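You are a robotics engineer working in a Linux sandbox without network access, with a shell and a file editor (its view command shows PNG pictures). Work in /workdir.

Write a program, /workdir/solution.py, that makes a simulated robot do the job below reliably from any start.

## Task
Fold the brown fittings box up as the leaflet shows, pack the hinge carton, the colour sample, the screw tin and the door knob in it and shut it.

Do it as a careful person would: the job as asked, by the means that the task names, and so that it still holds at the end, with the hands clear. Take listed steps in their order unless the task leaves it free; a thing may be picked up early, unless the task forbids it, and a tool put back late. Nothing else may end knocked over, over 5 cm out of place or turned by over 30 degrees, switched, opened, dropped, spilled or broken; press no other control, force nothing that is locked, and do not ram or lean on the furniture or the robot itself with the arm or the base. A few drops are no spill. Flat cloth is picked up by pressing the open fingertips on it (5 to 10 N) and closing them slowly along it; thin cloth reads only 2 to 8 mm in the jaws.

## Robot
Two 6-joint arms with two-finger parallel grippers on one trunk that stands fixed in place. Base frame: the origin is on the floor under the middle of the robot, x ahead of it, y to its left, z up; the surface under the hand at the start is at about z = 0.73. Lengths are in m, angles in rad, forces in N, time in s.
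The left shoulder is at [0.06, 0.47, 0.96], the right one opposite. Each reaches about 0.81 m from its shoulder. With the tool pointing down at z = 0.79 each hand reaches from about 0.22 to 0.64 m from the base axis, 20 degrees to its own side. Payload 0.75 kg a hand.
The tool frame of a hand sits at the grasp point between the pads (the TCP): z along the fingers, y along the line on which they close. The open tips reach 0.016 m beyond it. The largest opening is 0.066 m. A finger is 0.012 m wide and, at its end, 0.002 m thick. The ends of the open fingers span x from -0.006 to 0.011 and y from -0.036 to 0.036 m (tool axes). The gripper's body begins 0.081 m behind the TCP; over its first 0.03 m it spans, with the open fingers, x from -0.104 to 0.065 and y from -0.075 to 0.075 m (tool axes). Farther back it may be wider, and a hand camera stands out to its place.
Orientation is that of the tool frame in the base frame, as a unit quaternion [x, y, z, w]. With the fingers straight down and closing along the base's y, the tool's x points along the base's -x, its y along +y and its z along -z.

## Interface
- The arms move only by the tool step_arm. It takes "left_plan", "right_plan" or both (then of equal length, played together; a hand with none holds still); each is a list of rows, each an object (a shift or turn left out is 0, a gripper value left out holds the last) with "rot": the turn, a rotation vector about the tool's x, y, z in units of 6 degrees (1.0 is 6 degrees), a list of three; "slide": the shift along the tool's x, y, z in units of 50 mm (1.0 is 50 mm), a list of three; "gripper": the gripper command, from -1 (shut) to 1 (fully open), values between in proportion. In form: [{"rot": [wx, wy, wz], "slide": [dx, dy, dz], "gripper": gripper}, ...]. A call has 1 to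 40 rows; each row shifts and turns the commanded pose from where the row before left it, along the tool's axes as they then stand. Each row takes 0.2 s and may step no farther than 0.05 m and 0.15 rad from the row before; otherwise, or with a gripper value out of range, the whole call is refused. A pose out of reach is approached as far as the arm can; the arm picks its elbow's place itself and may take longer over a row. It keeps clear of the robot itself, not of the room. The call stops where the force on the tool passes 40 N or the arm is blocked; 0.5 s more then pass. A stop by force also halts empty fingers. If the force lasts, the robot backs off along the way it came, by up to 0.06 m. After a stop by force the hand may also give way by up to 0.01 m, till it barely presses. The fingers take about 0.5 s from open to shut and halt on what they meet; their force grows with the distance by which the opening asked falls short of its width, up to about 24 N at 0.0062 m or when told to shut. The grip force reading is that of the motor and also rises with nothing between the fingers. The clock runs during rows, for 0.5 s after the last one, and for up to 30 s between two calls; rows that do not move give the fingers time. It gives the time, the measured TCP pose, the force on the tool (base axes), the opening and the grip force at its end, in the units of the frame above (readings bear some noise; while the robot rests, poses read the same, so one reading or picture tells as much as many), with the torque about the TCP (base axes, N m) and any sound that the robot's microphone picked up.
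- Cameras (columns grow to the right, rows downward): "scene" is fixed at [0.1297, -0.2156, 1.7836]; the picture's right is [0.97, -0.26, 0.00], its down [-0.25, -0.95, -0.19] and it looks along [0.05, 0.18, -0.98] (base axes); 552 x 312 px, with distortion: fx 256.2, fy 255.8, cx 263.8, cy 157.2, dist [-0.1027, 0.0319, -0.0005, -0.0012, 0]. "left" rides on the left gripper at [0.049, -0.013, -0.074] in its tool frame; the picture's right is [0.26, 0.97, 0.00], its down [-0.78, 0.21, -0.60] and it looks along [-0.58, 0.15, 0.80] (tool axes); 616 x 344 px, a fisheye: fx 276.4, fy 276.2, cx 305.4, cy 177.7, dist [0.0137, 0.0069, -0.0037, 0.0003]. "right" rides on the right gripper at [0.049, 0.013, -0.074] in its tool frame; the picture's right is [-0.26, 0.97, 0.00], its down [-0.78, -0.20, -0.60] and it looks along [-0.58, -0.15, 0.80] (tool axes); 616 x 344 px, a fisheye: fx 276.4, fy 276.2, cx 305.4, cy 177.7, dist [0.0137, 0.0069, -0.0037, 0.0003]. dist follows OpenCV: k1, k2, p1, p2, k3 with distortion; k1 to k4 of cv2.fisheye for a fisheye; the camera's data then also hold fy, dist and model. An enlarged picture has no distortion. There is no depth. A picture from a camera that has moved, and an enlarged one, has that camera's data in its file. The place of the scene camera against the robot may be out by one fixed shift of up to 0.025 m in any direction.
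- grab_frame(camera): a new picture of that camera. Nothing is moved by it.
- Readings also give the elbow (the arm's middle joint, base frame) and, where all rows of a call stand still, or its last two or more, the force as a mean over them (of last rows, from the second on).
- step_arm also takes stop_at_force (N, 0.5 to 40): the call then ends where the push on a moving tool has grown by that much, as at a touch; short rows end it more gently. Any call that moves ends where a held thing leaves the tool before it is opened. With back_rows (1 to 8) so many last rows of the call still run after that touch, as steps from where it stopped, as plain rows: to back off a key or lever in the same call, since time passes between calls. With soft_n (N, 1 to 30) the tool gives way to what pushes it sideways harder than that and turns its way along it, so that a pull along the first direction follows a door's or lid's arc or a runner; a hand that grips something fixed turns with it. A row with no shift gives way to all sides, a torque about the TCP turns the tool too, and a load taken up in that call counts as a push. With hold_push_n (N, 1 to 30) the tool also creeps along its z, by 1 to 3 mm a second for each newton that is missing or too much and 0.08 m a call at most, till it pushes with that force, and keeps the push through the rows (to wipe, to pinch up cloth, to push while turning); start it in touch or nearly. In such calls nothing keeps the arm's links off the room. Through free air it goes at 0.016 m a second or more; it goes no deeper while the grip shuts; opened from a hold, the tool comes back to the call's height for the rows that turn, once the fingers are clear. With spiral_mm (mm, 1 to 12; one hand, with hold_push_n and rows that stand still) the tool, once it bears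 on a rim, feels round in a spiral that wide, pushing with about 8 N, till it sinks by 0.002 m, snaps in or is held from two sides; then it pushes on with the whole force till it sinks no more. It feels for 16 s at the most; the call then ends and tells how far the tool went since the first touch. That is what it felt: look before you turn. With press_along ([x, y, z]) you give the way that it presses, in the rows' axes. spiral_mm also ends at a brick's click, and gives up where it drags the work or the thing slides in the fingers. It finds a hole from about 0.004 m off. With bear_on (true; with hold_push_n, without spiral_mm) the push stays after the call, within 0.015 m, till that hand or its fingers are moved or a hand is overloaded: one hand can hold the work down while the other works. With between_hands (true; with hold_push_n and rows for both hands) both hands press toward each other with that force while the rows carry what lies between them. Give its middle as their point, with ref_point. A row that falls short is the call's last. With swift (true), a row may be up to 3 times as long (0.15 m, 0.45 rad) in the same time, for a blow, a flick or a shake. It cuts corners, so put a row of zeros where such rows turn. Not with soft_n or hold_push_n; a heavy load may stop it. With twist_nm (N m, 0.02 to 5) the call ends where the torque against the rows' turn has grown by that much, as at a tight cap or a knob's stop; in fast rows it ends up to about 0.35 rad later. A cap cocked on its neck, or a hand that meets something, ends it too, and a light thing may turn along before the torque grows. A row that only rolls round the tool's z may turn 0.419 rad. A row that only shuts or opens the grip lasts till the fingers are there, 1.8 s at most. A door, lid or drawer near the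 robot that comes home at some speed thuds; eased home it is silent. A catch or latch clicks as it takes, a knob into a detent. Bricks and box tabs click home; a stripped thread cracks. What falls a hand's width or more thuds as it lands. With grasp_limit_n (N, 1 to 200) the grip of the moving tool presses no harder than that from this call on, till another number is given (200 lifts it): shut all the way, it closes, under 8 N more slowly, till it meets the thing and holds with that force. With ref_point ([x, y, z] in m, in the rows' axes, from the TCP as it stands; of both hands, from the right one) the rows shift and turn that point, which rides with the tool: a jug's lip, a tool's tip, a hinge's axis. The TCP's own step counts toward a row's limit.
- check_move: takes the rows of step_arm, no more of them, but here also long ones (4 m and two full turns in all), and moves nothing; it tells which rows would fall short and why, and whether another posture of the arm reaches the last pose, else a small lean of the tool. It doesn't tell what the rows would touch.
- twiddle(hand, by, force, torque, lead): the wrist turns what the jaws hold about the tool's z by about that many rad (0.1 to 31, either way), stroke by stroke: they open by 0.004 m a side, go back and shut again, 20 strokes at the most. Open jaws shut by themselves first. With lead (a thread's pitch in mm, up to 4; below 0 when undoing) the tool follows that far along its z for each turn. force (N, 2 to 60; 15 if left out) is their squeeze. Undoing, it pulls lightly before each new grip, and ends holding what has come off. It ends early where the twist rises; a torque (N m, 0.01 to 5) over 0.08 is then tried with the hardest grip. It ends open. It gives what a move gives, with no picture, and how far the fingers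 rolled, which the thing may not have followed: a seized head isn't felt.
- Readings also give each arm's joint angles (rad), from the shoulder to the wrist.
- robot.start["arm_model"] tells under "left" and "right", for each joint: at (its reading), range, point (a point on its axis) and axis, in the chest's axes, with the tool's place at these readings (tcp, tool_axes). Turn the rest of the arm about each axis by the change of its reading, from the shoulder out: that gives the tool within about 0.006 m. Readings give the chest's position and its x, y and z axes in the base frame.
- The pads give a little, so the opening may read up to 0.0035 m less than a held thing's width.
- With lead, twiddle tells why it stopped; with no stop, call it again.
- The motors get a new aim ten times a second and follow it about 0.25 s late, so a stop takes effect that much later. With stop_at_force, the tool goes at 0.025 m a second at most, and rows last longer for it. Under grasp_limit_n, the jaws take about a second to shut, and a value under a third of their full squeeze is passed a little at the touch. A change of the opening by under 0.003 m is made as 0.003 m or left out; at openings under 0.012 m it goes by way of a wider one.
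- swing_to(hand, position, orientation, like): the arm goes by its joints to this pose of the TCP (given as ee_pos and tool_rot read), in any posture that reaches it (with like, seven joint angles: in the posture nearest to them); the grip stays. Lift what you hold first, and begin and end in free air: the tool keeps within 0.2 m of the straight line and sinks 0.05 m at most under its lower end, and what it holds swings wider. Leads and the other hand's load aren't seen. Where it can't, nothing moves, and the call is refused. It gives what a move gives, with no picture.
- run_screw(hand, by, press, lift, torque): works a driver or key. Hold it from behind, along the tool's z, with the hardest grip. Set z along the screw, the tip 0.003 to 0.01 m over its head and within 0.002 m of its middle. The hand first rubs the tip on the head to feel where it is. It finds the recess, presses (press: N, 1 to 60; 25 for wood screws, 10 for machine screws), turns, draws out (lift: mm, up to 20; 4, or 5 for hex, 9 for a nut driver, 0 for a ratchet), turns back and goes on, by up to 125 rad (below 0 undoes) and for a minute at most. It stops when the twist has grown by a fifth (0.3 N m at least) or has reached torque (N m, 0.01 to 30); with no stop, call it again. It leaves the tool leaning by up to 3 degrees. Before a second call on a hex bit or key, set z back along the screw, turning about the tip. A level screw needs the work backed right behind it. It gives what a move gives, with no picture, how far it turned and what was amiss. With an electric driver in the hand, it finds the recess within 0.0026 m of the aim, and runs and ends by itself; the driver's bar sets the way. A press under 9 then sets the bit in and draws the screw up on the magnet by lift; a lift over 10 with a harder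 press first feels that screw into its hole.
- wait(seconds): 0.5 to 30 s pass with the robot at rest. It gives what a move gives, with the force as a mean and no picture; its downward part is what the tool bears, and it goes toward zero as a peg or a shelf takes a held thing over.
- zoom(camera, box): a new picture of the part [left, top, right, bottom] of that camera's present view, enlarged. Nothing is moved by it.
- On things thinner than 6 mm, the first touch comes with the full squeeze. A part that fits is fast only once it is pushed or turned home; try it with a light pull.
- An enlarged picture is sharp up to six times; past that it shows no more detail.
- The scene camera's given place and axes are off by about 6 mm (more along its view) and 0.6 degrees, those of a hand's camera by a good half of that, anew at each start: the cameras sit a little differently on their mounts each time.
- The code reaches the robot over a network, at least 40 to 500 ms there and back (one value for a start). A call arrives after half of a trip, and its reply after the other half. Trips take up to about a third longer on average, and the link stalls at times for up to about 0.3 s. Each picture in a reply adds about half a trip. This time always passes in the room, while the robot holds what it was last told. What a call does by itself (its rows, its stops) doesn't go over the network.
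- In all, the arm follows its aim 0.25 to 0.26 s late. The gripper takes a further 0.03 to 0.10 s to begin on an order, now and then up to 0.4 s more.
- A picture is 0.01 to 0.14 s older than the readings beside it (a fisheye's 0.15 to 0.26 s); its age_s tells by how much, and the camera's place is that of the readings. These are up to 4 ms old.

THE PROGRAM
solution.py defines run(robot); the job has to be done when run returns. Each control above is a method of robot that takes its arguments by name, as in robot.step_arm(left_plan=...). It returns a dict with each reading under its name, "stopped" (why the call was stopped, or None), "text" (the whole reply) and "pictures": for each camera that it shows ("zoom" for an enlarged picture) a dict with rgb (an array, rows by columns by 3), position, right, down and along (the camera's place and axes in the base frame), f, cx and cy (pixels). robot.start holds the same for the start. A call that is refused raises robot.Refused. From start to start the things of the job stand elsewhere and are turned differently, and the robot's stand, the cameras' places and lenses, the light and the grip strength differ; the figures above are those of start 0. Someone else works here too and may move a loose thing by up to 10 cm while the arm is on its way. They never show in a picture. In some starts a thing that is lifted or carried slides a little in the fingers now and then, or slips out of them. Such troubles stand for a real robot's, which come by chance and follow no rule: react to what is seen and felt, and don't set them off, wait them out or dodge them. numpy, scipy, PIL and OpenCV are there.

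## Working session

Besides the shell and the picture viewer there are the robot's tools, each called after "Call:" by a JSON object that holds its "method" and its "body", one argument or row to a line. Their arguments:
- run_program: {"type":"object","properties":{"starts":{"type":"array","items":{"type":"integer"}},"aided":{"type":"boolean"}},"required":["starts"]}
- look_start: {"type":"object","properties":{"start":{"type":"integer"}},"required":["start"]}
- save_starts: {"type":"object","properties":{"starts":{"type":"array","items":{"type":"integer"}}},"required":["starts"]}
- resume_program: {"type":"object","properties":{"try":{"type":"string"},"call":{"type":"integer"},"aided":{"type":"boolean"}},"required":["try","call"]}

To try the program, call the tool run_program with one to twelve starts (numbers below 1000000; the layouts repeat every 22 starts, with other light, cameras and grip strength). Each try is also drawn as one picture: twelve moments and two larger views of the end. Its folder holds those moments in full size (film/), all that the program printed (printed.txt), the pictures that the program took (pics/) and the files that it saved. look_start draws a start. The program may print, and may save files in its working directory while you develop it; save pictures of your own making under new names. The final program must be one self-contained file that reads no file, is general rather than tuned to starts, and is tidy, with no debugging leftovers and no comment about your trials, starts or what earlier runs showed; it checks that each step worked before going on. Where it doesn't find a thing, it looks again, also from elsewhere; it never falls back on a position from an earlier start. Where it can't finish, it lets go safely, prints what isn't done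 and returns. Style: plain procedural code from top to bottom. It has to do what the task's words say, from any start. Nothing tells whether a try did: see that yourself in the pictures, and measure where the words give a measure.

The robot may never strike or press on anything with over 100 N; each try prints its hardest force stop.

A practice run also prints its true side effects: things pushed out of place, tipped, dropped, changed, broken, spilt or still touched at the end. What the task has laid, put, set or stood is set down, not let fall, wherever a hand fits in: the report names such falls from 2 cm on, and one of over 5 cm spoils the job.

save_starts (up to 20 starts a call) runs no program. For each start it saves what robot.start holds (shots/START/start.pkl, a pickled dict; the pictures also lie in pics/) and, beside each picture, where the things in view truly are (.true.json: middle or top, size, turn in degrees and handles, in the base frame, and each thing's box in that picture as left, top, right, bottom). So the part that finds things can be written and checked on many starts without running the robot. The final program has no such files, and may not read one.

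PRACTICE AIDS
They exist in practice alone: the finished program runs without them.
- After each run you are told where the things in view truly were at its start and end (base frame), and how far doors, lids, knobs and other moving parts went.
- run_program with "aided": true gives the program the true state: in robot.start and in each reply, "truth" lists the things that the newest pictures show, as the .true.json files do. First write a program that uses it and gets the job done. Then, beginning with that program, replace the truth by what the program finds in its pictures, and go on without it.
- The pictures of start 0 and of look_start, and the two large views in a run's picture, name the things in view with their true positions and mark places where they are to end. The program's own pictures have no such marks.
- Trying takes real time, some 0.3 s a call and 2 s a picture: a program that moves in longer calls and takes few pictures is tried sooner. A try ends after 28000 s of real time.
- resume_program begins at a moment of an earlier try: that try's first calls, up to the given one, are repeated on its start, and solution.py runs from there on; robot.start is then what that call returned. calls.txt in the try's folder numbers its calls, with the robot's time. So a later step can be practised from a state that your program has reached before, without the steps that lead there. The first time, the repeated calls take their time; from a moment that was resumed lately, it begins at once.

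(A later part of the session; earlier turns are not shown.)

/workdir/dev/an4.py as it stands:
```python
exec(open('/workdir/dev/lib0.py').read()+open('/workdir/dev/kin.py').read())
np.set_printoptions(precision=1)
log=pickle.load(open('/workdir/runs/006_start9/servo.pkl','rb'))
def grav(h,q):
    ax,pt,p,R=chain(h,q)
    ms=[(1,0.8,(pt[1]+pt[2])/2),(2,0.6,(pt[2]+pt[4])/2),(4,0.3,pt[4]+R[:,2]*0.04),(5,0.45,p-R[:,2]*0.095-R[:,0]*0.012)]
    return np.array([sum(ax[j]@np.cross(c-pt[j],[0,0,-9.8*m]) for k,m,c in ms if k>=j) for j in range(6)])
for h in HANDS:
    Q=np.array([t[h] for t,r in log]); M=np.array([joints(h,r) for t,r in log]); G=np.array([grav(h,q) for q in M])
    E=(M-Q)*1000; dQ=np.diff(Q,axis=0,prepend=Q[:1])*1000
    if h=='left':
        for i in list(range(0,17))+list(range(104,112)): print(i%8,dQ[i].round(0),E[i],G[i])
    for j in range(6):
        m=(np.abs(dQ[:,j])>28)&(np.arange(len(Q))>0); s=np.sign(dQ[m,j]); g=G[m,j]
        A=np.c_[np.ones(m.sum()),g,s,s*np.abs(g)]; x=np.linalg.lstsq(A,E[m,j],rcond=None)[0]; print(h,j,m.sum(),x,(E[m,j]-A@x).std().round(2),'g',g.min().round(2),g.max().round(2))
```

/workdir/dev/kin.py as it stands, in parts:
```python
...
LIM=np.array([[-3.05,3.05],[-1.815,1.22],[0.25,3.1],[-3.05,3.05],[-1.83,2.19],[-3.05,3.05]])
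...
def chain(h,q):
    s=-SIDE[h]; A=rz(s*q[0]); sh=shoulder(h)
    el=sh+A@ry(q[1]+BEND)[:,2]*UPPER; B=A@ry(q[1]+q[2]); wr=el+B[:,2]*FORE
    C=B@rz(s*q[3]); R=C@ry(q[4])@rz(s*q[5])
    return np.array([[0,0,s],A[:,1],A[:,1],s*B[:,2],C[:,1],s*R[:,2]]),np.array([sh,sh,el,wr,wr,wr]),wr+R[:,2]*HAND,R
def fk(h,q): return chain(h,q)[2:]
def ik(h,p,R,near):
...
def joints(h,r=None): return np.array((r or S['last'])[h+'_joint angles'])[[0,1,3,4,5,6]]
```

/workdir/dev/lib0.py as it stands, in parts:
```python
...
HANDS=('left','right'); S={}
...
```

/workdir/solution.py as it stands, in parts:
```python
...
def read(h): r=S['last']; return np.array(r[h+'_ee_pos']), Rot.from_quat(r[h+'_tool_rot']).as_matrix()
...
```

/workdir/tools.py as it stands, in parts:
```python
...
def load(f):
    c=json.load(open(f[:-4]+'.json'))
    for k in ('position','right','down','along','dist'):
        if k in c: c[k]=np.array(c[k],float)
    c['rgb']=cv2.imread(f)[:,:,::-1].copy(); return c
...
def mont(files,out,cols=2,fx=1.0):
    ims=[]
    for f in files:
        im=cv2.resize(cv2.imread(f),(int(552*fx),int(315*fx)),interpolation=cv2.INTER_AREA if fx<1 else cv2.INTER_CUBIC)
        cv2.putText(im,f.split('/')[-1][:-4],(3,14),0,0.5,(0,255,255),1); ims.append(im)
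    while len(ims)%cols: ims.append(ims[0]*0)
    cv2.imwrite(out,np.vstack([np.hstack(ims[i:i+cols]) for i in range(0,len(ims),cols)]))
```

```bash
cd /workdir; cat >> dev/an4.py <<'E'
print('----')
for h in HANDS:
    Q=np.array([t[h] for t,r in log]); M=np.array([joints(h,r) for t,r in log])
    E=np.array([np.r_[(fk(h,m)[0]-fk(h,q)[0])*1000,Rot.from_matrix(fk(h,m)[1]@fk(h,q)[1].T).as_rotvec()*1000] for q,m in zip(Q,M)])
    for k in range(14): print(h,k,E[k*8:k*8+8].mean(0),((M-Q)[k*8:k*8+8]*1000).mean(0),Q[k*8+7])
print({r['stopped'] for t,r in log}); print(set(k for t,r in log for k in r))
E
python3 dev/an4.py | sed -n '/----/,$p'
```

```text
----
left 0 [ 0.5 -0.8 -0.4  0.4 -3.4 -3.8] [ 2.3  2.3 -1.2 -1.5 -3.3 -1.8] [ 0.6 -0.2  2.4  0.4  0.8 -2.1]
left 1 [-1.6  0.7 -3.5  4.5  9.2 -2.6] [-0.1  6.3  2.9 -0.5  2.4 -1.1] [ 0.5  0.2  2.   0.8  0.8 -1.1]
left 2 [-0.8  1.1 -7.2 13.6  9.4  1.7] [ 1.1 12.5  0.9 -3.8  4.4  3.2] [ 0.8  0.3  1.7 -0.5  0.5 -0.3]
left 3 [-1.6  1.  -7.8 13.4  9.2  1.5] [ 2.8  8.  11.  -5.4 -2.9  5.7] [ 0.8  0.2  1.5 -0.   1.   0.8]
left 4 [-0.3 -0.6 -2.5 10.6 -1.8  1.5] [ 5.   9.1 -2.3 -3.5  9.2  2.4] [ 1.   0.   2.1 -1.3  0.7  0.1]
left 5 [-3.9  0.5 -4.8  3.8 14.1  1.9] [ 1.9  2.3 10.6  1.   1.   3.9] [ 0.4  0.3  1.7  0.2  0.7 -1.2]
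left 6 [ 0.5 -0.9 -0.5  2.7 -2.8  2.3] [ 2.6  3.8 -3.5 -6.8  1.9  9. ] [ 0.9  0.2  2.1 -0.3  0.7  0.7]
left 7 [-2.4 -0.8 -0.5  0.   3.2  1.1] [ 4.2 -2.6  6.   1.4 -1.9  4.1] [0.5 0.3 1.9 0.4 0.9 0.1]
left 8 [-0.2 -1.1 -0.9  2.3 -0.7  1.7] [ 4.3  4.1 -2.1 -6.3 -1.5 10. ] [0.8 0.1 2.2 0.  0.6 0.2]
left 9 [-1.3  0.9 -2.8  4.7  4.7  4.1] [ 1.1  1.6  5.4 -4.6 -2.2  7.7] [ 0.7  0.4  1.8  0.4  0.7 -0.7]
left 10 [-1.8  0.5 -3.5  6.9  4.8 -2.6] [ 2.7  4.4  4.5 -3.  -0.8  1.6] [ 0.8  0.1  2.   0.3  0.5 -0.3]
left 11 [-1.1 -0.1  1.7 -3.7 -2.3  1.6] [ 0.5 -7.4  6.6  2.8 -3.2  0.2] [ 0.5  0.5  1.6  0.2  1.  -0.8]
left 12 [-2.2  1.  -1.6  3.1  4.7  1.2] [ 1.3 -2.3  8.2 -0.6 -0.8  2.9] [0.6 0.3 1.7 0.2 0.8 0.4]
left 13 [ 0.4  1.7 -2.5 10.5 -7.8  4.4] [  3.9   4.5   4.4 -39.4   6.1  36.7] [ 1.1 -0.   2.2 -0.6  0.3 -0.2]
right 0 [-0.5  2.6  1.  12.1 -0.7  2.9] [  0.6  -2.7   1.4  27.    2.  -21.8] [ 0.1  0.   2.3  0.3  0.5 -1.1]
right 1 [ 0.1  0.3 -1.2  2.  -0.  -1.8] [-0.6  2.6  1.9  3.1 -5.4 -1.8] [ 0.6  0.1  2.1  0.3  0.9 -1.4]
right 2 [-1.2  0.4 -1.4  4.9  2.   0.8] [-0.5 -0.1  5.6  6.4 -5.7 -5.1] [ 0.4  0.1  2.1 -0.   1.1 -1.1]
right 3 [ 0.9 -0.1 -0.3  1.1 -1.7 -3.2] [-1.5  1.1 -0.3 -2.2 -2.4  3.6] [ 0.8  0.1  2.1 -0.3  0.8 -0.8]
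right 4 [-2.   1.4  0.2  6.1  3.5  1.2] [ 1.1 -3.6  6.3  8.2  0.2 -3.7] [ 0.3  0.4  1.6  0.4  1.1 -0. ]
right 5 [-0.6  0.6 -0.4  3.7  4.1  1.5] [-0.2  2.3  0.8  7.5  3.1 -5.2] [ 0.4 -0.3  2.5  1.   0.7 -0.4]
right 6 [-1.8  2.2 -0.9  5.8  8.   5.6] [ 3.   4.4 -1.4  3.1  8.   0.7] [ 0.3  0.5  1.9  1.3  0.6 -1. ]
right 7 [ 0.4  0.1  2.3  4.5 -1.2  0.5] [-1.9 -5.9 -0.   3.6  3.8 -3.7] [ 0.5  0.4  1.9  0.3  0.9 -0.8]
right 8 [ 0.5 -1.9 -4.1 -8.3  6.2  0.1] [-3.9  6.3  2.5  0.8  1.6 -4.5] [ 0.9  0.2  1.8  0.   0.8 -0.3]
right 9 [ 0.   1.1  1.5  7.4 -0.   1.2] [ -1.1  -3.9  -1.9  23.1   4.6 -20. ] [ 0.5 -0.4  2.6  0.4  0.2  0. ]
right 10 [ 0.5  0.1 -0.3 -0.1 -1.4  1. ] [-0.5  1.1 -0.2 -0.8 -1.7 -1.2] [ 0.8  0.1  1.9  0.1  1.  -1.7]
right 11 [ 0.6 -2.3 -2.  -8.9  1.8 -1.1] [-2.7  2.   2.7 -3.6  3.5 -0.5] [ 0.9  0.3  1.6 -0.1  0.9 -1.8]
right 12 [-0.9  0.4  1.7  7.3  2.   2.1] [ -3.3  -5.7   0.3  13.8   6.7 -12.7] [ 0.4 -0.1  2.3  0.3  0.6  0.1]
right 13 [-0.5  0.1 -5.8 -1.3 17.4 -2.8] [-1.3 14.6 -3.6  3.9  5.3  2.6] [ 0.4  0.4  1.7  0.6  0.9 -1. ]
{None}
{'right_ee_pos', 'left_torque', 'left_ee_pos', 'right_joint angles', 'right_wrist_force', 'text', 'left_mean force', "left joints allow a turn about the tool's z of", 'right_elbow', 'right_mean force', 'stopped', 'pictures', 'right_grip_width', 'left_grasp_force', 'right_tool_rot', 'chest axes', "right joints allow a turn about the tool's z of", 'time_s', 'chest position', 'left_wrist_force', 'left_elbow', 'left_tool_rot', 'right_torque', 'right_grasp_force', 'left_grip_width', 'left_joint angles'}
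```

```bash
cd /workdir; cat >> dev/an4.py <<'E'
print('====')
np.set_printoptions(precision=3)
for h in HANDS:
    Q=np.array([t[h] for t,r in log]); M=np.array([joints(h,r) for t,r in log]); T=[]
    for m,(t,r) in zip(M,log):
        ax,pt,p,R=chain(h,m); T.append(np.cross(ax,p-pt)@r[h+'_wrist_force']+ax@r[h+'_torque'])
    T=np.array(T); ok=Q[:,4]>0.55
    for j in range(6):
        E=(M-Q)[ok,j]; g=np.array([grav(h,q)[j] for q in M])[ok]
        A=np.c_[E,np.ones(len(E)),g]; x=np.linalg.lstsq(A,T[ok,j],rcond=None)[0]
        print(h,j,x,'res',(T[ok,j]-A@x).std().round(3),'tau sd',T[ok,j].std().round(3),'corr',np.corrcoef(E,T[ok,j])[0,1].round(2))
E
python3 dev/an4.py | sed -n '/====/,$p'
```

```text
====
left 0 [21.327  0.058  0.   ] res 0.307 tau sd 0.314 corr 0.2
left 1 [44.617 -0.445  0.161] res 0.533 tau sd 0.692 corr 0.6
left 2 [156.33    3.572  -1.389] res 0.633 tau sd 1.267 corr 0.84
left 3 [ 6.246 -0.025  0.145] res 0.122 tau sd 0.126 corr 0.19
left 4 [17.922 -0.16   1.152] res 0.688 tau sd 0.701 corr 0.1
left 5 [ 1.057 -0.011  0.251] res 0.037 tau sd 0.038 corr 0.18
right 0 [17.309 -0.015  0.   ] res 0.296 tau sd 0.302 corr 0.19
right 1 [37.194  0.067  0.01 ] res 0.517 tau sd 0.642 corr 0.59
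right 2 [150.577   0.54   -0.205] res 0.635 tau sd 1.261 corr 0.86
right 3 [ 3.395 -0.018  0.177] res 0.153 tau sd 0.154 corr 0.1
right 4 [30.105 -0.003 -0.002] res 0.707 tau sd 0.734 corr 0.27
right 5 [ 1.877  0.003 -0.326] res 0.034 tau sd 0.037 corr 0.34
```

```bash
cd /workdir; cat > dev/lib1.py <<'E'
import numpy as np, pickle, cv2
from scipy.spatial.transform import Rotation as Rot
np.set_printoptions(precision=4,suppress=True,linewidth=200)
HANDS=('left','right'); S={}
LOG=open('log.txt','w')
def log(*a): print(*a,file=LOG); LOG.flush()
def unit(v): v=np.array(v,float); return v/np.linalg.norm(v)
def turn(axis,deg): return Rot.from_rotvec(unit(axis)*np.radians(deg)).as_matrix()
def frame(z,x):
    z=unit(z); x=unit(np.array(x,float)-np.dot(x,z)*z); return np.column_stack([x,np.cross(z,x),z])
def angle(R0,R1): return np.linalg.norm(Rot.from_matrix(R0.T@R1).as_rotvec())
#KIN
def friction(h,q):
    ax,pt,p,R=chain(h,q); r=lambda c:np.hypot(*(c-pt[0])[:2])
    g=9.8*(0.4*r(pt[2])+0.3*(r(pt[2])+r(pt[4]))+0.3*r(pt[4])+0.45*r(p-R[:,2]*0.095))
    return np.array([2.5,3+1.85*g,8.0,3.5,4.5,3.0])/1000
def pose(h): return fk(h,joints(h)+S['off'][h])
def begin(robot,off,cmd=None):
    S.update(robot=robot,last=robot.start,off=off,n=0,grip={h:robot.start[h+'_grip_width'] for h in HANDS})
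    S['cmd']=cmd or {h:fk(h,joints(h)) for h in HANDS}
    S['q']={h:joints(h)+off[h] for h in HANDS}; S['dir']={h:np.zeros(6) for h in HANDS}
def aim(h): return fk(h,S['q'][h])
def densify(start,way,v,w):
    out=[]; p0,R0=start
    for p1,R1 in way:
        p1=np.array(p1,float); n=max(1,int(np.ceil(max(np.linalg.norm(p1-p0)/v,angle(R0,R1)/w))))
        rv=Rot.from_matrix(R0.T@R1).as_rotvec()
        out+=[(p0+(p1-p0)*i/n,R0@Rot.from_rotvec(rv*i/n).as_matrix()) for i in range(1,n+1)]
        p0,R0=p1,R1
    return out
def go(ways,v=0.025,w=0.1,grip={},still=0,**kw):
    P={h:densify(aim(h),way,v,w) for h,way in ways.items()}
    for h in grip: P.setdefault(h,[aim(h)])
    n=max(len(p) for p in P.values())+still
    for h in P: P[h]+=[P[h][-1]]*(n-len(P[h]))
    for i in range(0,n,40):
        plans={}
        for h in P:
            p,R=S['cmd'][h]; rows=[]
            for pn,Rn in P[h][i:i+40]:
                q=ik(h,pn,Rn,S['q'][h])
                if np.any(q<LIM[:,0]) or np.any(q>LIM[:,1]): log('LIMIT',h,q); raise RuntimeError('limit %s %s'%(h,q))
                d=S['dir'][h]=np.clip(S['dir'][h]+(q-S['q'][h])/0.003,-1,1); S['q'][h]=q
                pn,Rn=fk(h,q-S['off'][h]+d*friction(h,q))
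                row={'slide':[float(a) for a in R.T@(pn-p)/0.05],'rot':[float(a) for a in Rot.from_matrix(R.T@Rn).as_rotvec()/np.radians(6)]}
                if h in grip: row['gripper']=float(np.clip(grip[h]/0.033-1,-1,1))
                rows.append(row); p,R=pn,Rn
            plans[h+'_plan']=rows; S['cmd'][h]=(p,R)
        r=S['robot'].step_arm(**plans,**kw); S['last']=r; S['n']+=1
        extra=[l for l in r['text'].split('\n') if not l.startswith(('left','right','chest','time_s'))]
        if extra: log('   !!',extra)
        if r['stopped']:
            log('STOPPED',r['stopped'])
            for h in P: S['cmd'][h]=fk(h,joints(h)); S['q'][h]=joints(h)+S['off'][h]
            return r
    return r
def set_box(c,yaw):
    ey=np.array([-np.sin(np.radians(yaw)),np.cos(np.radians(yaw)),0]); v=-ey; u=np.cross(v,[0,0,1]); u*=np.sign(u[0])
    S['O']=np.array([c[0],c[1],0.73]); S['A']=np.column_stack([u,v,[0,0,1]])
def W(p): return S['O']+S['A']@np.array(p,float)/1000
def B(p): return S['A'].T@(p-S['O'])*1000
def ori(z,x): return frame(S['A']@np.array(z,float),S['A']@np.array(x,float))
def lean(tu,tv): return unit([np.tan(np.radians(tu)),np.tan(np.radians(tv)),-1])
def at(p,R,ref=(0,0,0.016)): return W(p)-R@np.array(ref),R
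def finger(R,toward,w=0.066): return np.array([0,np.sign(R[:,1]@(S['A']@np.array(toward,float)))*w/2,0.016])
def rep(tag,h,ref=(0,0,0.016)):
    p,R=pose(h); c=aim(h); ref=np.array(ref)
    log(tag,h[0],'tip',B(p+R@ref).round(1),'err',(S['A'].T@(p+R@ref-c[0]-c[1]@ref)*1000).round(1),'rot',np.degrees(S['A'].T@Rot.from_matrix(R@c[1].T).as_rotvec()).round(1),'F',(S['A'].T@S['last'][h+'_wrist_force']).round(1),'w',S['last'][h+'_grip_width'])
def project(c,P):
    d=np.asarray(P,float)-c['position']; x,y,z=d@c['right'],d@c['down'],d@c['along']
    return np.stack([c['cx']+c['f']*x/z,c['cy']+c['f']*y/z],-1)
def things(r): return {t['name'].replace('brown fittings box','').strip() or 'box':t for t in r.get('truth',[])}
def look(tag,cams=('left','right'),P=None,half=0.25):
    T={}; rb=S['robot']
    for cam in cams:
        if cam=='zoom':
            if 'scene' not in S: S['scene']=rb.grab_frame(camera='scene')['pictures']['scene']; S['n']+=1
            c=S['scene']; X=W(P or (0,0,0)); u,v=project(c,X); w=half*c['f']/((X-c['position'])@c['along'])
            r=rb.zoom(camera='scene',box=[max(0,u-w),max(0,v-w*0.57),min(552,u+w),min(312,v+w*0.57)])
        else: r=rb.grab_frame(camera=cam)
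        S['n']+=1; T.update(things(r))
    b=T.get('box',{})
    log('#%d'%S['n'],tag,'box',b.get('centre'),b.get('yaw'),b.get('tilt'),{''.join(w[0] for w in n.split()) if ' ' in n else n:t['now'] for n,t in sorted(T.items()) if 'now' in t and abs(t['now'])>0.4})
    return T
OFF9={'left':np.radians([0.29,0.08,-0.05,-0.78,0.07,0.11]),'right':np.radians([-0.35,-0.1,-0.28,1.87,-0.91,-1.05])}
E
cat > mk.sh <<'E'
#!/bin/bash
cd /workdir; python3 - "$1" <<'P'
import sys
open('solution.py','w').write(open('dev/lib1.py').read().replace('#KIN',open('dev/kin.py').read())+open(sys.argv[1]).read())
P
E
chmod +x mk.sh
cat > m.py <<'E'
import sys,glob,os
from tools import *
run=sorted(glob.glob('runs/*'))[-1] if not os.path.isdir('runs/'+sys.argv[1]) else 'runs/'+sys.argv[1]
a=[x for x in sys.argv[1:] if not os.path.isdir('runs/'+x)]
f=sorted(glob.glob(run+'/pics/*.png'),key=lambda s:int(os.path.basename(s).split('_')[0])); f=[x for x in f if not os.path.basename(x).startswith('000')]
f=eval('f['+a[0]+']'); cols=int(a[1]) if len(a)>1 else 3; fx=float(a[2]) if len(a)>2 else 0.9
mont(f,'view/a.png',cols,fx); print(run,len(f))
E
cat > dev/e3.py <<'E'
def run(robot):
    begin(robot,OFF9); b=things(robot.start)['box']; set_box(b['centre'],b['yaw'])
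    F,H='left','right'
    RH=ori(lean(20,30),(0,-1,0)); RF=ori(lean(30,-15),(0,1,0)); f=finger(RF,(-1,0,0))
    go({H:[at((10,-60,100),RH),at((10,-60,15),RH)],F:[at((-160,40,100),RF,f),at((-160,40,15),RF,f)]})
    rep('above',H); rep('above',F,f)
    for z in (5,0,-4,-8,-12):
        go({H:[at((10,-60,z),RH)]},v=0.005); rep('hold %d'%z,H)
    for z in (5,1,-2,-4):
        go({F:[at((-160,40,z),RF,f)]},v=0.005); rep('down %d'%z,F,f)
    look('down',('left','right','zoom'))
    for u in (-150,-140,-130,-120):
        go({F:[at((u,40,-4),RF,f)]},v=0.004); rep('in %d'%u,F,f)
    look('in')
    for u,z in ((-120,4),(-120,10),(-118,18),(-113,26)):
        go({F:[at((u,40,z),RF,f)]},v=0.004); rep('up %d'%z,F,f); look('up',('left',))
    look('end',('right','zoom'))
E
./mk.sh dev/e3.py
```

```text
(no output)
```

Call:
{"method": "run_program", "body": {
  "starts": [9],
  "aided": true
}}

```text
start 9: the program ran to its end; ended at 32 s after 30 calls; force stops 5, the hardest at 50 N; side effects: none; picture: runs/007_start9/film.png
truly, at the start (base frame, m): brown fittings box middle [0.454, 0.073, 0.731], turned -175.0 degrees; hinge carton middle [0.514, -0.366, 0.741], turned 147.0 degrees; brown fittings box inside top [0.455, 0.072, 0.733], turned -175.0 degrees; colour sample middle [0.332, -0.374, 0.739], turned 44.0 degrees; screw tin middle [0.626, 0.203, 0.74], turned -38.0 degrees; door knob middle [0.569, 0.41, 0.741], turned 113.0 degrees; brown fittings box right front ear middle [0.328, 0.175, 0.731], turned to -0.0 degrees (shut 90.0, open 0.0); brown fittings box front wall middle [0.444, 0.185, 0.731], turned to -0.0 degrees (shut 90.0, open 0.0); brown fittings box wall top middle [0.442, 0.214, 0.731], turned to -0.0 degrees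 (shut 90.0, open 0.0); brown fittings box inner wall middle [0.439, 0.242, 0.731], turned to -0.0 degrees (shut 90.0, open 0.0); brown fittings box right lid wing middle [0.368, -0.158, 0.731], turned to 0.0 degrees (shut 90.0, open 0.0); brown fittings box right side middle [0.338, 0.063, 0.731], turned to 0.0 degrees (shut 90.0, open 0.0); brown fittings box lid middle [0.474, -0.145, 0.731], turned to 0.0 degrees (shut 90.0, open 0.0); brown fittings box right back ear middle [0.348, -0.048, 0.731], turned to 0.0 degrees (shut 90.0, open 0.0); brown fittings box lid flap middle [0.483, -0.247, 0.731], turned to 0.0 degrees (shut 90.0, open 0.0); brown fittings box back wall middle [0.464, -0.038, 0.731], turned to -0.0 degrees (shut 90.0, open 0.0)
truly, at the end (base frame, m): brown fittings box middle [0.475, 0.091, 0.732], turned -177.0 degrees; hinge carton middle [0.514, -0.366, 0.741], turned 147.0 degrees; brown fittings box inside top [0.475, 0.089, 0.733], turned -177.0 degrees; colour sample middle [0.332, -0.374, 0.739], turned 44.0 degrees; screw tin middle [0.631, 0.203, 0.74], turned -36.0 degrees; door knob middle [0.569, 0.41, 0.741], turned 113.0 degrees; brown fittings box back wall middle [0.481, -0.022, 0.732], turned to -0.0 degrees (shut 90.0, open 0.0); brown fittings box right side middle [0.358, 0.085, 0.732], turned to 0.0 degrees (shut 90.0, open 0.0); brown fittings box right front ear middle [0.353, 0.197, 0.732], turned to 0.0 degrees (shut 90.0, open 0.0); brown fittings box right back ear middle [0.364, -0.027, 0.732], turned to 0.0 degrees (shut 90.0, open 0.0); brown fittings box left back ear middle [0.598, -0.015, 0.732], turned to 0.0 degrees (shut 90.0, open 0.0); brown fittings box left side middle [0.592, 0.096, 0.732], turned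 to 0.0 degrees (shut 90.0, open 0.0); brown fittings box lid middle [0.486, -0.128, 0.731], turned to 0.0 degrees (shut 90.0, open 0.0); brown fittings box front wall middle [0.469, 0.203, 0.732], turned to 0.0 degrees (shut 90.0, open 0.0); brown fittings box wall top middle [0.468, 0.232, 0.732], turned to -0.0 degrees (shut 90.0, open 0.0); brown fittings box right lid wing middle [0.38, -0.137, 0.732], turned to 0.0 degrees (shut 90.0, open 0.0)
truly, parts that move: brown fittings box right front ear turns from 90 (shut) to 0 (open) degrees: -0 at the start, -0 to -0 on the way, 0 at the end; brown fittings box front wall turns from 90 (shut) to 0 (open) degrees: -0 at the start, -0 to 0.1 on the way, 0 at the end; brown fittings box wall top turns from 90 (shut) to 0 (open) degrees: -0 at the start, -0 to -0 on the way, -0 at the end; brown fittings box inner wall turns from 90 (shut) to 0 (open) degrees: -0 at the start, -0 to -0 on the way, -0 at the end; brown fittings box right lid wing turns from 90 (shut) to 0 (open) degrees: 0 at the start, 0 to 0 on the way, 0 at the end; brown fittings box right side turns from 90 (shut) to 0 (open) degrees: 0 at the start, 0 to 0 on the way, 0 at the end; brown fittings box lid turns from 90 (shut) to 0 (open) degrees: 0 at the start, -0.1 to 0 on the way, 0 at the end; brown fittings box right back ear turns from 90 (shut) to 0 (open) degrees: 0 at the start, 0 to 0 on the way, 0 at the end
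```

```bash
cd /workdir; cat $(ls -d runs/* | tail -1)/log.txt; python3 m.py : 4 0.75
```

```text
above r tip [ 11.1 -57.5  19.2] err [1.1 2.5 4.2] rot [ 0.4 -0.  -0.4] F [-6.  -5.9  9.6] w 0.0659
above l tip [-159.9   42.5   11.9] err [ 0.1  2.5 -3.1] rot [ 0.6 -0.4 -0.5] F [-0.6  1.4  2.4] w 0.0659
hold 5 r tip [ 15.3 -55.2  19. ] err [ 5.3  4.8 14. ] rot [ 1.4 -0.5 -0.9] F [-7.1 -6.6 17.5] w 0.0656
hold 0 r tip [ 16.8 -54.1  18.7] err [ 6.8  5.9 18.7] rot [ 1.7 -0.8 -1.1] F [-8.  -8.2 21.9] w 0.0656
hold -4 r tip [ 18.6 -52.4  19.1] err [ 8.6  7.6 23.1] rot [ 2.1 -1.  -1.3] F [-8.4 -8.8 23. ] w 0.0656
hold -8 r tip [ 20.6 -50.7  20.1] err [10.6  9.3 28.1] rot [ 2.6 -1.3 -1.5] F [-10.   -9.2  24.5] w 0.0656
hold -12 r tip [ 21.7 -49.6  19. ] err [11.7 10.4 31. ] rot [ 2.8 -1.4 -1.6] F [-10.6  -9.6  26.3] w 0.0656
down 5 l tip [-159.9   42.7    2.9] err [ 0.1  2.7 -2.1] rot [ 0.9 -0.5 -0.8] F [-6.1 11.  10.8] w 0.0659
down 1 l tip [-159.5   42.6    2.4] err [0.5 2.6 1.4] rot [ 0.9 -0.6 -1. ] F [-8.6 14.8 19. ] w 0.0656
down -2 l tip [-159.1   42.     2.3] err [0.9 2.  4.3] rot [ 1.1 -1.  -1.4] F [-11.2  20.3  26. ] w 0.0656
   !! ['stops so far: 1, the hardest at 42 N', 'stopped in row 1 (left hand): the force on the tool passed its limit at 42 N (the readings are from after the stop); the commanded pose is now the measured one']
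STOPPED stopped in row 1 (left hand): the force on the tool passed its limit at 42 N (the readings are from after the stop); the commanded pose is now the measured one
down -4 l tip [-159.8   42.1    2.9] err [-0.  0.  0.] rot [0. 0. 0.] F [-2.2  2.   7.2] w 0.0659
#14 down box [0.469, 0.09, 0.731] -176.0 0 {}
   !! ['stops so far: 2, the hardest at 50 N', 'stopped in row 4 (left hand): the force on the tool passed its limit at 50 N (the readings are from after the stop); the commanded pose is now the measured one']
STOPPED stopped in row 4 (left hand): the force on the tool passed its limit at 50 N (the readings are from after the stop); the commanded pose is now the measured one
in -150 l tip [-159.4   40.1    3.4] err [-0.  0.  0.] rot [0. 0. 0.] F [ 0.1 -1.5  1.6] w 0.0659
   !! ['stops so far: 3, the hardest at 50 N', 'stopped in row 5 (left hand): the force on the tool passed its limit at 43 N (the readings are from after the stop); the commanded pose is now the measured one']
STOPPED stopped in row 5 (left hand): the force on the tool passed its limit at 43 N (the readings are from after the stop); the commanded pose is now the measured one
in -140 l tip [-159.    39.9    2.8] err [ 0. -0. -0.] rot [0. 0. 0.] F [ 0.3 -1.1  0.2] w 0.0659
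   !! ['stops so far: 4, the hardest at 50 N', 'stopped in row 6 (left hand): the force on the tool passed its limit at 48 N (the readings are from after the stop); the commanded pose is now the measured one']
STOPPED stopped in row 6 (left hand): the force on the tool passed its limit at 48 N (the readings are from after the stop); the commanded pose is now the measured one
in -130 l tip [-157.7   38.7    3.2] err [0. 0. 0.] rot [0. 0. 0.] F [ 0.5 -1.  -0.5] w 0.0659
   !! ['stops so far: 5, the hardest at 50 N', 'stopped in row 6 (left hand): the force on the tool passed its limit at 47 N (the readings are from after the stop); the commanded pose is now the measured one']
STOPPED stopped in row 6 (left hand): the force on the tool passed its limit at 47 N (the readings are from after the stop); the commanded pose is now the measured one
in -120 l tip [-156.8   37.2    3.5] err [-0.  0. -0.] rot [0. 0. 0.] F [-0.6 -1.2  0.3] w 0.0659
#20 in box [0.47, 0.09, 0.731] -176.0 0 {}
   !! ['stops so far: 5, the hardest at 50 N']
up 4 l tip [-143.5   31.5    2.3] err [-23.5  -8.5  -1.7] rot [ 0.5  0.7 -2.9] F [-12.9   8.2  13.2] w 0.0659
#22 up box [0.47, 0.09, 0.732] -176.0 0 {}
   !! ['stops so far: 5, the hardest at 50 N']
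up 10 l tip [-119.9   42.1    7.4] err [ 0.1  2.1 -2.6] rot [0.5 0.2 0.2] F [ 0.3 -1.2 -4.4] w 0.0659
#24 up box [0.475, 0.091, 0.732] -177.0 0 {}
   !! ['stops so far: 5, the hardest at 50 N']
up 18 l tip [-120.2   41.9   14.8] err [-2.2  1.9 -3.2] rot [0.9 0.5 0.2] F [-0.1  0.9 -3.9] w 0.0659
#26 up box [0.475, 0.091, 0.732] -177.0 0 {}
   !! ['stops so far: 5, the hardest at 50 N']
up 26 l tip [-114.2   42.2   22.6] err [-1.2  2.2 -3.4] rot [0.9 0.5 0.3] F [-0.4 -0.8 -4.6] w 0.0659
#28 up box [0.475, 0.091, 0.732] -177.0 0 {}
#30 end box [0.475, 0.091, 0.732] -177.0 0 {}
runs/007_start9 12
```

View /workdir/view/a.png

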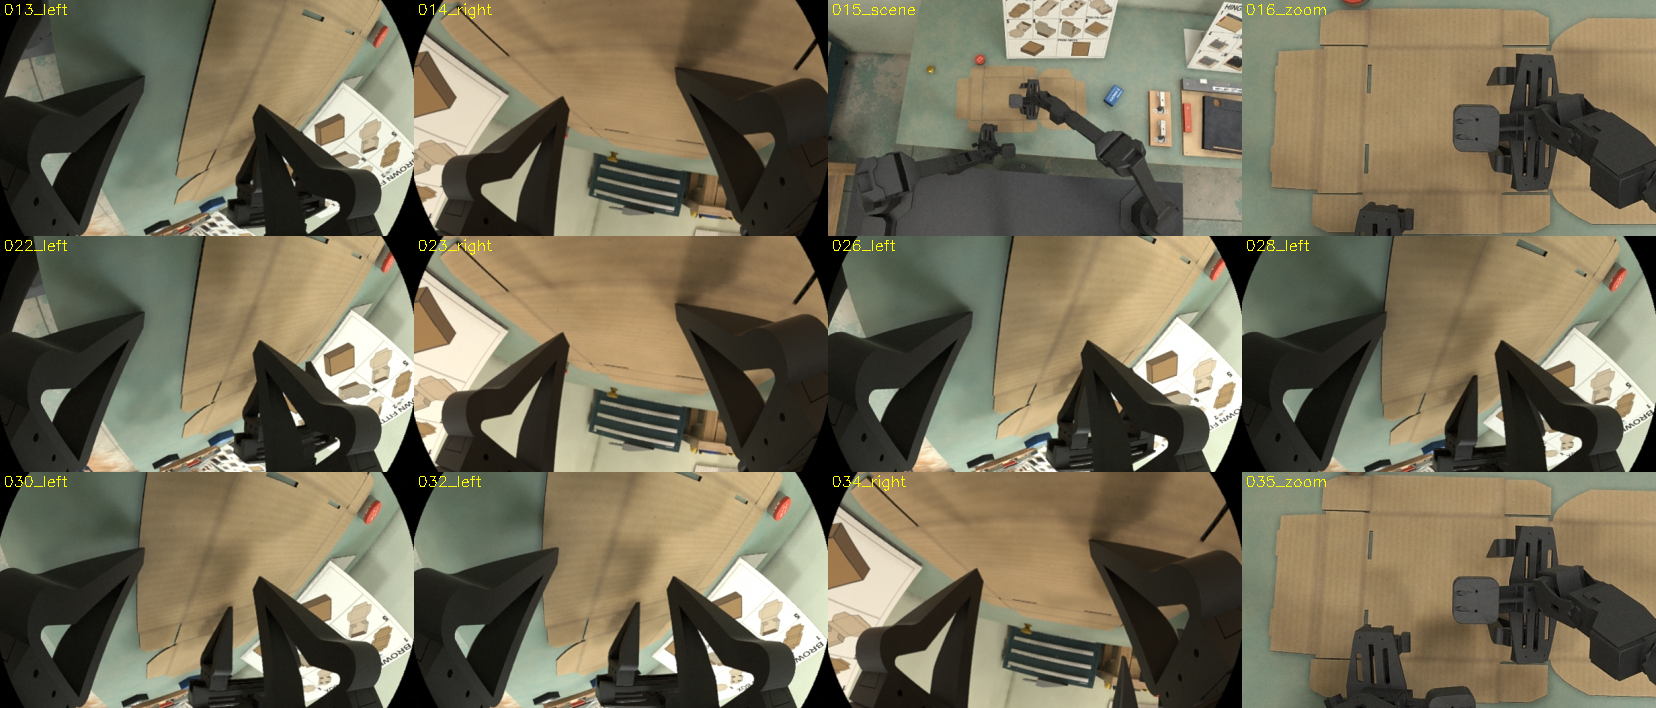

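```bash
cd /workdir; cat > dev/e4.py <<'E'
def run(robot):
    begin(robot,OFF9); b=things(robot.start)['box']; set_box(b['centre'],b['yaw']); data=[]
    go({},grip={'left':0,'right':0},still=3)
    for h,p,R in (('left',(-170,200,0),ori(lean(10,-15),(0,1,0))),('right',(-170,-330,0),ori(lean(25,25),(0,-1,0))),('left',(20,250,0),ori(lean(30,-25),(1,0,0)))):
        p=np.array(p,float)
        go({h:[at(p+[0,0,100],R),at(p+[0,0,15],R)]}); rep('above',h)
        go({h:[at(p+[0,0,8],R)]},v=0.003); rep('above',h)
        for z in (5,3,1,-1,-3):
            go({h:[at(p+[0,0,z],R)]},v=0.003,still=2); rep('z %d'%z,h)
        for d in ((4,0,-3),(0,0,-3),(-4,0,-3),(0,0,-3),(0,4,-3),(0,0,-3),(0,-4,-3),(0,0,-3),(0,0,-1),(0,0,1),(0,0,3),(0,0,5),(0,0,8)):
            r=go({h:[at(p+d,R)]},v=0.003,still=2); rep(str(d),h)
            data.append((h,ik(h,*S['cmd'][h],joints(h)),joints(h),r))
        go({h:[at(p+[0,0,150],R)]})
    pickle.dump(data,open('stiff.pkl','wb'))
E
./mk.sh dev/e4.py
```

```text
(no output)
```

Call:
{"method": "run_program", "body": {
  "starts": [9],
  "aided": true
}}

```text
start 9: the program crashed; ended at 11 s after 5 calls; force stops 0; side effects: none; picture: runs/008_start9/film.png
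truly, at the start (base frame, m): brown fittings box middle [0.454, 0.073, 0.731], turned -175.0 degrees; hinge carton middle [0.514, -0.366, 0.741], turned 147.0 degrees; brown fittings box inside top [0.455, 0.072, 0.733], turned -175.0 degrees; colour sample middle [0.332, -0.374, 0.739], turned 44.0 degrees; screw tin middle [0.626, 0.203, 0.74], turned -38.0 degrees; door knob middle [0.569, 0.41, 0.741], turned 113.0 degrees; brown fittings box right front ear middle [0.328, 0.175, 0.731], turned to -0.0 degrees (shut 90.0, open 0.0); brown fittings box front wall middle [0.444, 0.185, 0.731], turned to -0.0 degrees (shut 90.0, open 0.0); brown fittings box wall top middle [0.442, 0.214, 0.731], turned to -0.0 degrees (shut 90.0, open 0.0); brown fittings box inner wall middle [0.439, 0.242, 0.731], turned to -0.0 degrees (shut 90.0, open 0.0); brown fittings box right lid wing middle [0.368, -0.158, 0.731], turned to 0.0 degrees (shut 90.0, open 0.0); brown fittings box right side middle [0.338, 0.063, 0.731], turned to 0.0 degrees (shut 90.0, open 0.0); brown fittings box lid middle [0.474, -0.145, 0.731], turned to 0.0 degrees (shut 90.0, open 0.0); brown fittings box right back ear middle [0.348, -0.048, 0.731], turned to 0.0 degrees (shut 90.0, open 0.0); brown fittings box lid flap middle [0.483, -0.247, 0.731], turned to 0.0 degrees (shut 90.0, open 0.0); brown fittings box back wall middle [0.464, -0.038, 0.731], turned to -0.0 degrees (shut 90.0, open 0.0)
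truly, at the end (base frame, m): brown fittings box middle [0.454, 0.073, 0.731], turned -175.0 degrees; hinge carton middle [0.514, -0.366, 0.741], turned 147.0 degrees; brown fittings box inside top [0.455, 0.072, 0.733], turned -175.0 degrees; colour sample middle [0.332, -0.374, 0.739], turned 44.0 degrees; screw tin middle [0.626, 0.203, 0.74], turned -38.0 degrees; door knob middle [0.569, 0.41, 0.741], turned 113.0 degrees; brown fittings box right front ear middle [0.328, 0.175, 0.731], turned to -0.0 degrees (shut 90.0, open 0.0); brown fittings box inner wall middle [0.439, 0.242, 0.731], turned to -0.0 degrees (shut 90.0, open 0.0); brown fittings box wall top middle [0.442, 0.214, 0.731], turned to -0.0 degrees (shut 90.0, open 0.0); brown fittings box front wall middle [0.444, 0.185, 0.731], turned to -0.0 degrees (shut 90.0, open 0.0); brown fittings box right side middle [0.338, 0.063, 0.731], turned to 0.0 degrees (shut 90.0, open 0.0); brown fittings box right lid wing middle [0.368, -0.158, 0.731], turned to 0.0 degrees (shut 90.0, open 0.0); brown fittings box lid middle [0.474, -0.145, 0.731], turned to 0.0 degrees (shut 90.0, open 0.0); brown fittings box right back ear middle [0.348, -0.048, 0.731], turned to 0.0 degrees (shut 90.0, open 0.0); brown fittings box lid flap middle [0.483, -0.247, 0.731], turned to 0.0 degrees (shut 90.0, open 0.0); brown fittings box back wall middle [0.464, -0.038, 0.731], turned to -0.0 degrees (shut 90.0, open 0.0)
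truly, parts that move: brown fittings box right front ear turns from 90 (shut) to 0 (open) degrees: -0 at the start, -0 to -0 on the way, -0 at the end; brown fittings box front wall turns from 90 (shut) to 0 (open) degrees: -0 at the start, -0 to -0 on the way, -0 at the end; brown fittings box wall top turns from 90 (shut) to 0 (open) degrees: -0 at the start, -0 to -0 on the way, -0 at the end; brown fittings box inner wall turns from 90 (shut) to 0 (open) degrees: -0 at the start, -0 to -0 on the way, -0 at the end; brown fittings box right lid wing turns from 90 (shut) to 0 (open) degrees: 0 at the start, 0 to 0 on the way, 0 at the end; brown fittings box right side turns from 90 (shut) to 0 (open) degrees: 0 at the start, 0 to 0 on the way, 0 at the end; brown fittings box lid turns from 90 (shut) to 0 (open) degrees: 0 at the start, 0 to 0 on the way, 0 at the end; brown fittings box right back ear turns from 90 (shut) to 0 (open) degrees: 0 at the start, 0 to 0 on the way, 0 at the end
Traceback (most recent call last):
  File "solution.py", line 118, in run
    go({h:[at(p+[0,0,z],R)]},v=0.003,still=2); rep('z %d'%z,h)
    ~~^^^^^^^^^^^^^^^^^^^^^^^^^^^^^^^^^^^^^^^
  File "solution.py", line 66, in go
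    if np.any(q<LIM[:,0]) or np.any(q>LIM[:,1]): log('LIMIT',h,q); raise RuntimeError('limit %s %s'%(h,q))
                                                                   ^^^^^^^^^^^^^^^^^^^^^^^^^^^^^^^^^^^^^^^
RuntimeError: limit left [ 0.7687  0.3217  2.5503  2.3272  0.0556 -3.0591]
```

```bash
cd /workdir; d=$(ls -d runs/* | tail -1); cut -c1-130 $d/log.txt | head -42; python3 - $d <<'E'
import sys
exec(open('/workdir/dev/lib0.py').read()+open('/workdir/dev/kin.py').read())
D=pickle.load(open(sys.argv[1]+'/stiff.pkl','rb')); E=[];T=[];T2=[]
for h,qc,q,r in D:
    ax,pt,p,R=chain(h,q); F=np.array(r[h+'_mean force']); E.append(q-qc); T.append(np.cross(ax,p-pt)@r[h+'_wrist_force']+ax@r[h+'_torque']); T2.append(np.cross(ax,p-pt)@F+ax@r[h+'_torque'])
E=np.array(E);T=np.array(T2); G=np.repeat(np.eye(3),13,0)[:len(E)]
for j in range(6):
    A=np.c_[T[:,j],G]; x=np.linalg.lstsq(A,E[:,j],rcond=None)[0]; print(j,'kp',1/x[0],x[1:],'res',(E[:,j]-A@x).std(),E[:,j].std(),T[:,j].std())
E
```

```text
above l tip [-170.8  201.3   36.7] err [-0.8  1.3 21.7] rot [ 0.1 -0.2  0.1] F [-0.1  0.7  2. ] w 0.0
above l tip [-170.5  201.4   35.1] err [-0.5  1.4 27.1] rot [ 0.1 -0.2  0.3] F [0.5 0.8 2.9] w 0.0
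z 5 l tip [-170.2  199.8   33. ] err [-0.2 -0.2 28. ] rot [-0.3 -0.3 -0.1] F [-0.7  0.6  1.3] w 0.0
z 3 l tip [-171.8  201.    29.6] err [-1.8  1.  26.6] rot [-0.   0.3 -0.1] F [-1.6  1.3  2.3] w 0.0
LIMIT left [ 0.7687  0.3217  2.5503  2.3272  0.0556 -3.0591]Traceback (most recent call last):
  File "<stdin>", line 3, in <module>
FileNotFoundError: [Errno 2] No such file or directory: 'runs/008_start9/stiff.pkl'
```

```bash
cd /workdir; python3 - <<'E'
s=open('dev/e4.py').read()
s=s.replace("(('left',(-170,200,0),ori(lean(10,-15),(0,1,0))),('right',(-170,-330,0),ori(lean(25,25),(0,-1,0))),('left',(20,250,0),ori(lean(30,-25),(1,0,0))))",
"(('left',(-60,240,0),ori(lean(0,5),(0,1,0))),('right',(10,-370,0),ori(lean(0,0),(0,-1,0))),('left',(40,230,0),ori(lean(0,-10),(-1,0,0))))")
s=s.replace("    for h,p,R in (('left'","""    def chk(h,p,R):
        p0,R0=S['cmd'][h]
        r=robot.check_move(**{h+'_plan':[{'slide':list(R0.T@(p-p0)/0.05),'rot':list(Rot.from_matrix(R0.T@R).as_rotvec()/np.radians(6))}]}); return r['text']
    log(chk('left',*at((-170,200,5),ori(lean(10,-15),(0,1,0)))))
    for name,R in (('x+y',frame((0,0,-1),(0,1,0))),('x-x',frame((0,0,-1),(-1,0,0))),('lean45',frame((1,0,-1),(0,1,0)))):
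        for z in (0.746,0.78,0.81,0.84):
            lo,hi=0.1,0.4
            for i in range(7):
                m=(lo+hi)/2
                if 'every row' in chk('left',np.array([m,0.05,z]),R): hi=m
                else: lo=m
            log(name,z,round(hi,3),chk('left',np.array([lo,0.05,z]),R)[:110])
    for h,p,R in (('left'""")
open('dev/e4.py','w').write(s)
E
./mk.sh dev/e4.py
```

```text
(no output)
```

Call:
{"method": "run_program", "body": {
  "starts": [9],
  "aided": true
}}

```text
start 9: the program ran to its end; ended at 121 s after 161 calls; force stops 0; side effects: none; picture: runs/009_start9/film.png
truly, at the start (base frame, m): brown fittings box middle [0.454, 0.073, 0.731], turned -175.0 degrees; hinge carton middle [0.514, -0.366, 0.741], turned 147.0 degrees; brown fittings box inside top [0.455, 0.072, 0.733], turned -175.0 degrees; colour sample middle [0.332, -0.374, 0.739], turned 44.0 degrees; screw tin middle [0.626, 0.203, 0.74], turned -38.0 degrees; door knob middle [0.569, 0.41, 0.741], turned 113.0 degrees; brown fittings box right front ear middle [0.328, 0.175, 0.731], turned to -0.0 degrees (shut 90.0, open 0.0); brown fittings box front wall middle [0.444, 0.185, 0.731], turned to -0.0 degrees (shut 90.0, open 0.0); brown fittings box wall top middle [0.442, 0.214, 0.731], turned to -0.0 degrees (shut 90.0, open 0.0); brown fittings box inner wall middle [0.439, 0.242, 0.731], turned to -0.0 degrees (shut 90.0, open 0.0); brown fittings box right lid wing middle [0.368, -0.158, 0.731], turned to 0.0 degrees (shut 90.0, open 0.0); brown fittings box right side middle [0.338, 0.063, 0.731], turned to 0.0 degrees (shut 90.0, open 0.0); brown fittings box lid middle [0.474, -0.145, 0.731], turned to 0.0 degrees (shut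 90.0, open 0.0); brown fittings box right back ear middle [0.348, -0.048, 0.731], turned to 0.0 degrees (shut 90.0, open 0.0); brown fittings box lid flap middle [0.483, -0.247, 0.731], turned to 0.0 degrees (shut 90.0, open 0.0); brown fittings box back wall middle [0.464, -0.038, 0.731], turned to -0.0 degrees (shut 90.0, open 0.0)
truly, at the end (base frame, m): brown fittings box middle [0.454, 0.073, 0.731], turned -175.0 degrees; hinge carton middle [0.514, -0.366, 0.741], turned 147.0 degrees; brown fittings box inside top [0.455, 0.072, 0.733], turned -175.0 degrees; colour sample middle [0.332, -0.374, 0.739], turned 44.0 degrees; screw tin middle [0.626, 0.203, 0.74], turned -38.0 degrees; door knob middle [0.569, 0.41, 0.741], turned 113.0 degrees; brown fittings box lid flap middle [0.483, -0.247, 0.731], turned to 0.0 degrees (shut 90.0, open 0.0); brown fittings box inner wall middle [0.439, 0.242, 0.731], turned to -0.0 degrees (shut 90.0, open 0.0); brown fittings box wall top middle [0.442, 0.214, 0.731], turned to -0.0 degrees (shut 90.0, open 0.0); brown fittings box front wall middle [0.444, 0.185, 0.731], turned to -0.0 degrees (shut 90.0, open 0.0); brown fittings box left front ear middle [0.561, 0.196, 0.731], turned to -0.0 degrees (shut 90.0, open 0.0); brown fittings box lid middle [0.474, -0.145, 0.731], turned to 0.0 degrees (shut 90.0, open 0.0); brown fittings box left lid wing middle [0.581, -0.139, 0.731], turned to 0.0 degrees (shut 90.0, open 0.0); brown fittings box right lid wing middle [0.368, -0.158, 0.731], turned to 0.0 degrees (shut 90.0, open 0.0); brown fittings box right front ear middle [0.328, 0.175, 0.731], turned to -0.0 degrees (shut 90.0, open 0.0); brown fittings box left side middle [0.571, 0.084, 0.731], turned to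 0.0 degrees (shut 90.0, open 0.0)
truly, parts that move: brown fittings box right front ear turns from 90 (shut) to 0 (open) degrees: -0 at the start, -0 to -0 on the way, -0 at the end; brown fittings box front wall turns from 90 (shut) to 0 (open) degrees: -0 at the start, -0 to -0 on the way, -0 at the end; brown fittings box wall top turns from 90 (shut) to 0 (open) degrees: -0 at the start, -0 to -0 on the way, -0 at the end; brown fittings box inner wall turns from 90 (shut) to 0 (open) degrees: -0 at the start, -0 to -0 on the way, -0 at the end; brown fittings box right lid wing turns from 90 (shut) to 0 (open) degrees: 0 at the start, 0 to 0 on the way, 0 at the end; brown fittings box right side turns from 90 (shut) to 0 (open) degrees: 0 at the start, 0 to 0 on the way, 0 at the end; brown fittings box lid turns from 90 (shut) to 0 (open) degrees: 0 at the start, 0 to 0 on the way, 0 at the end; brown fittings box right back ear turns from 90 (shut) to 0 (open) degrees: 0 at the start, 0 to 0 on the way, 0 at the end
```

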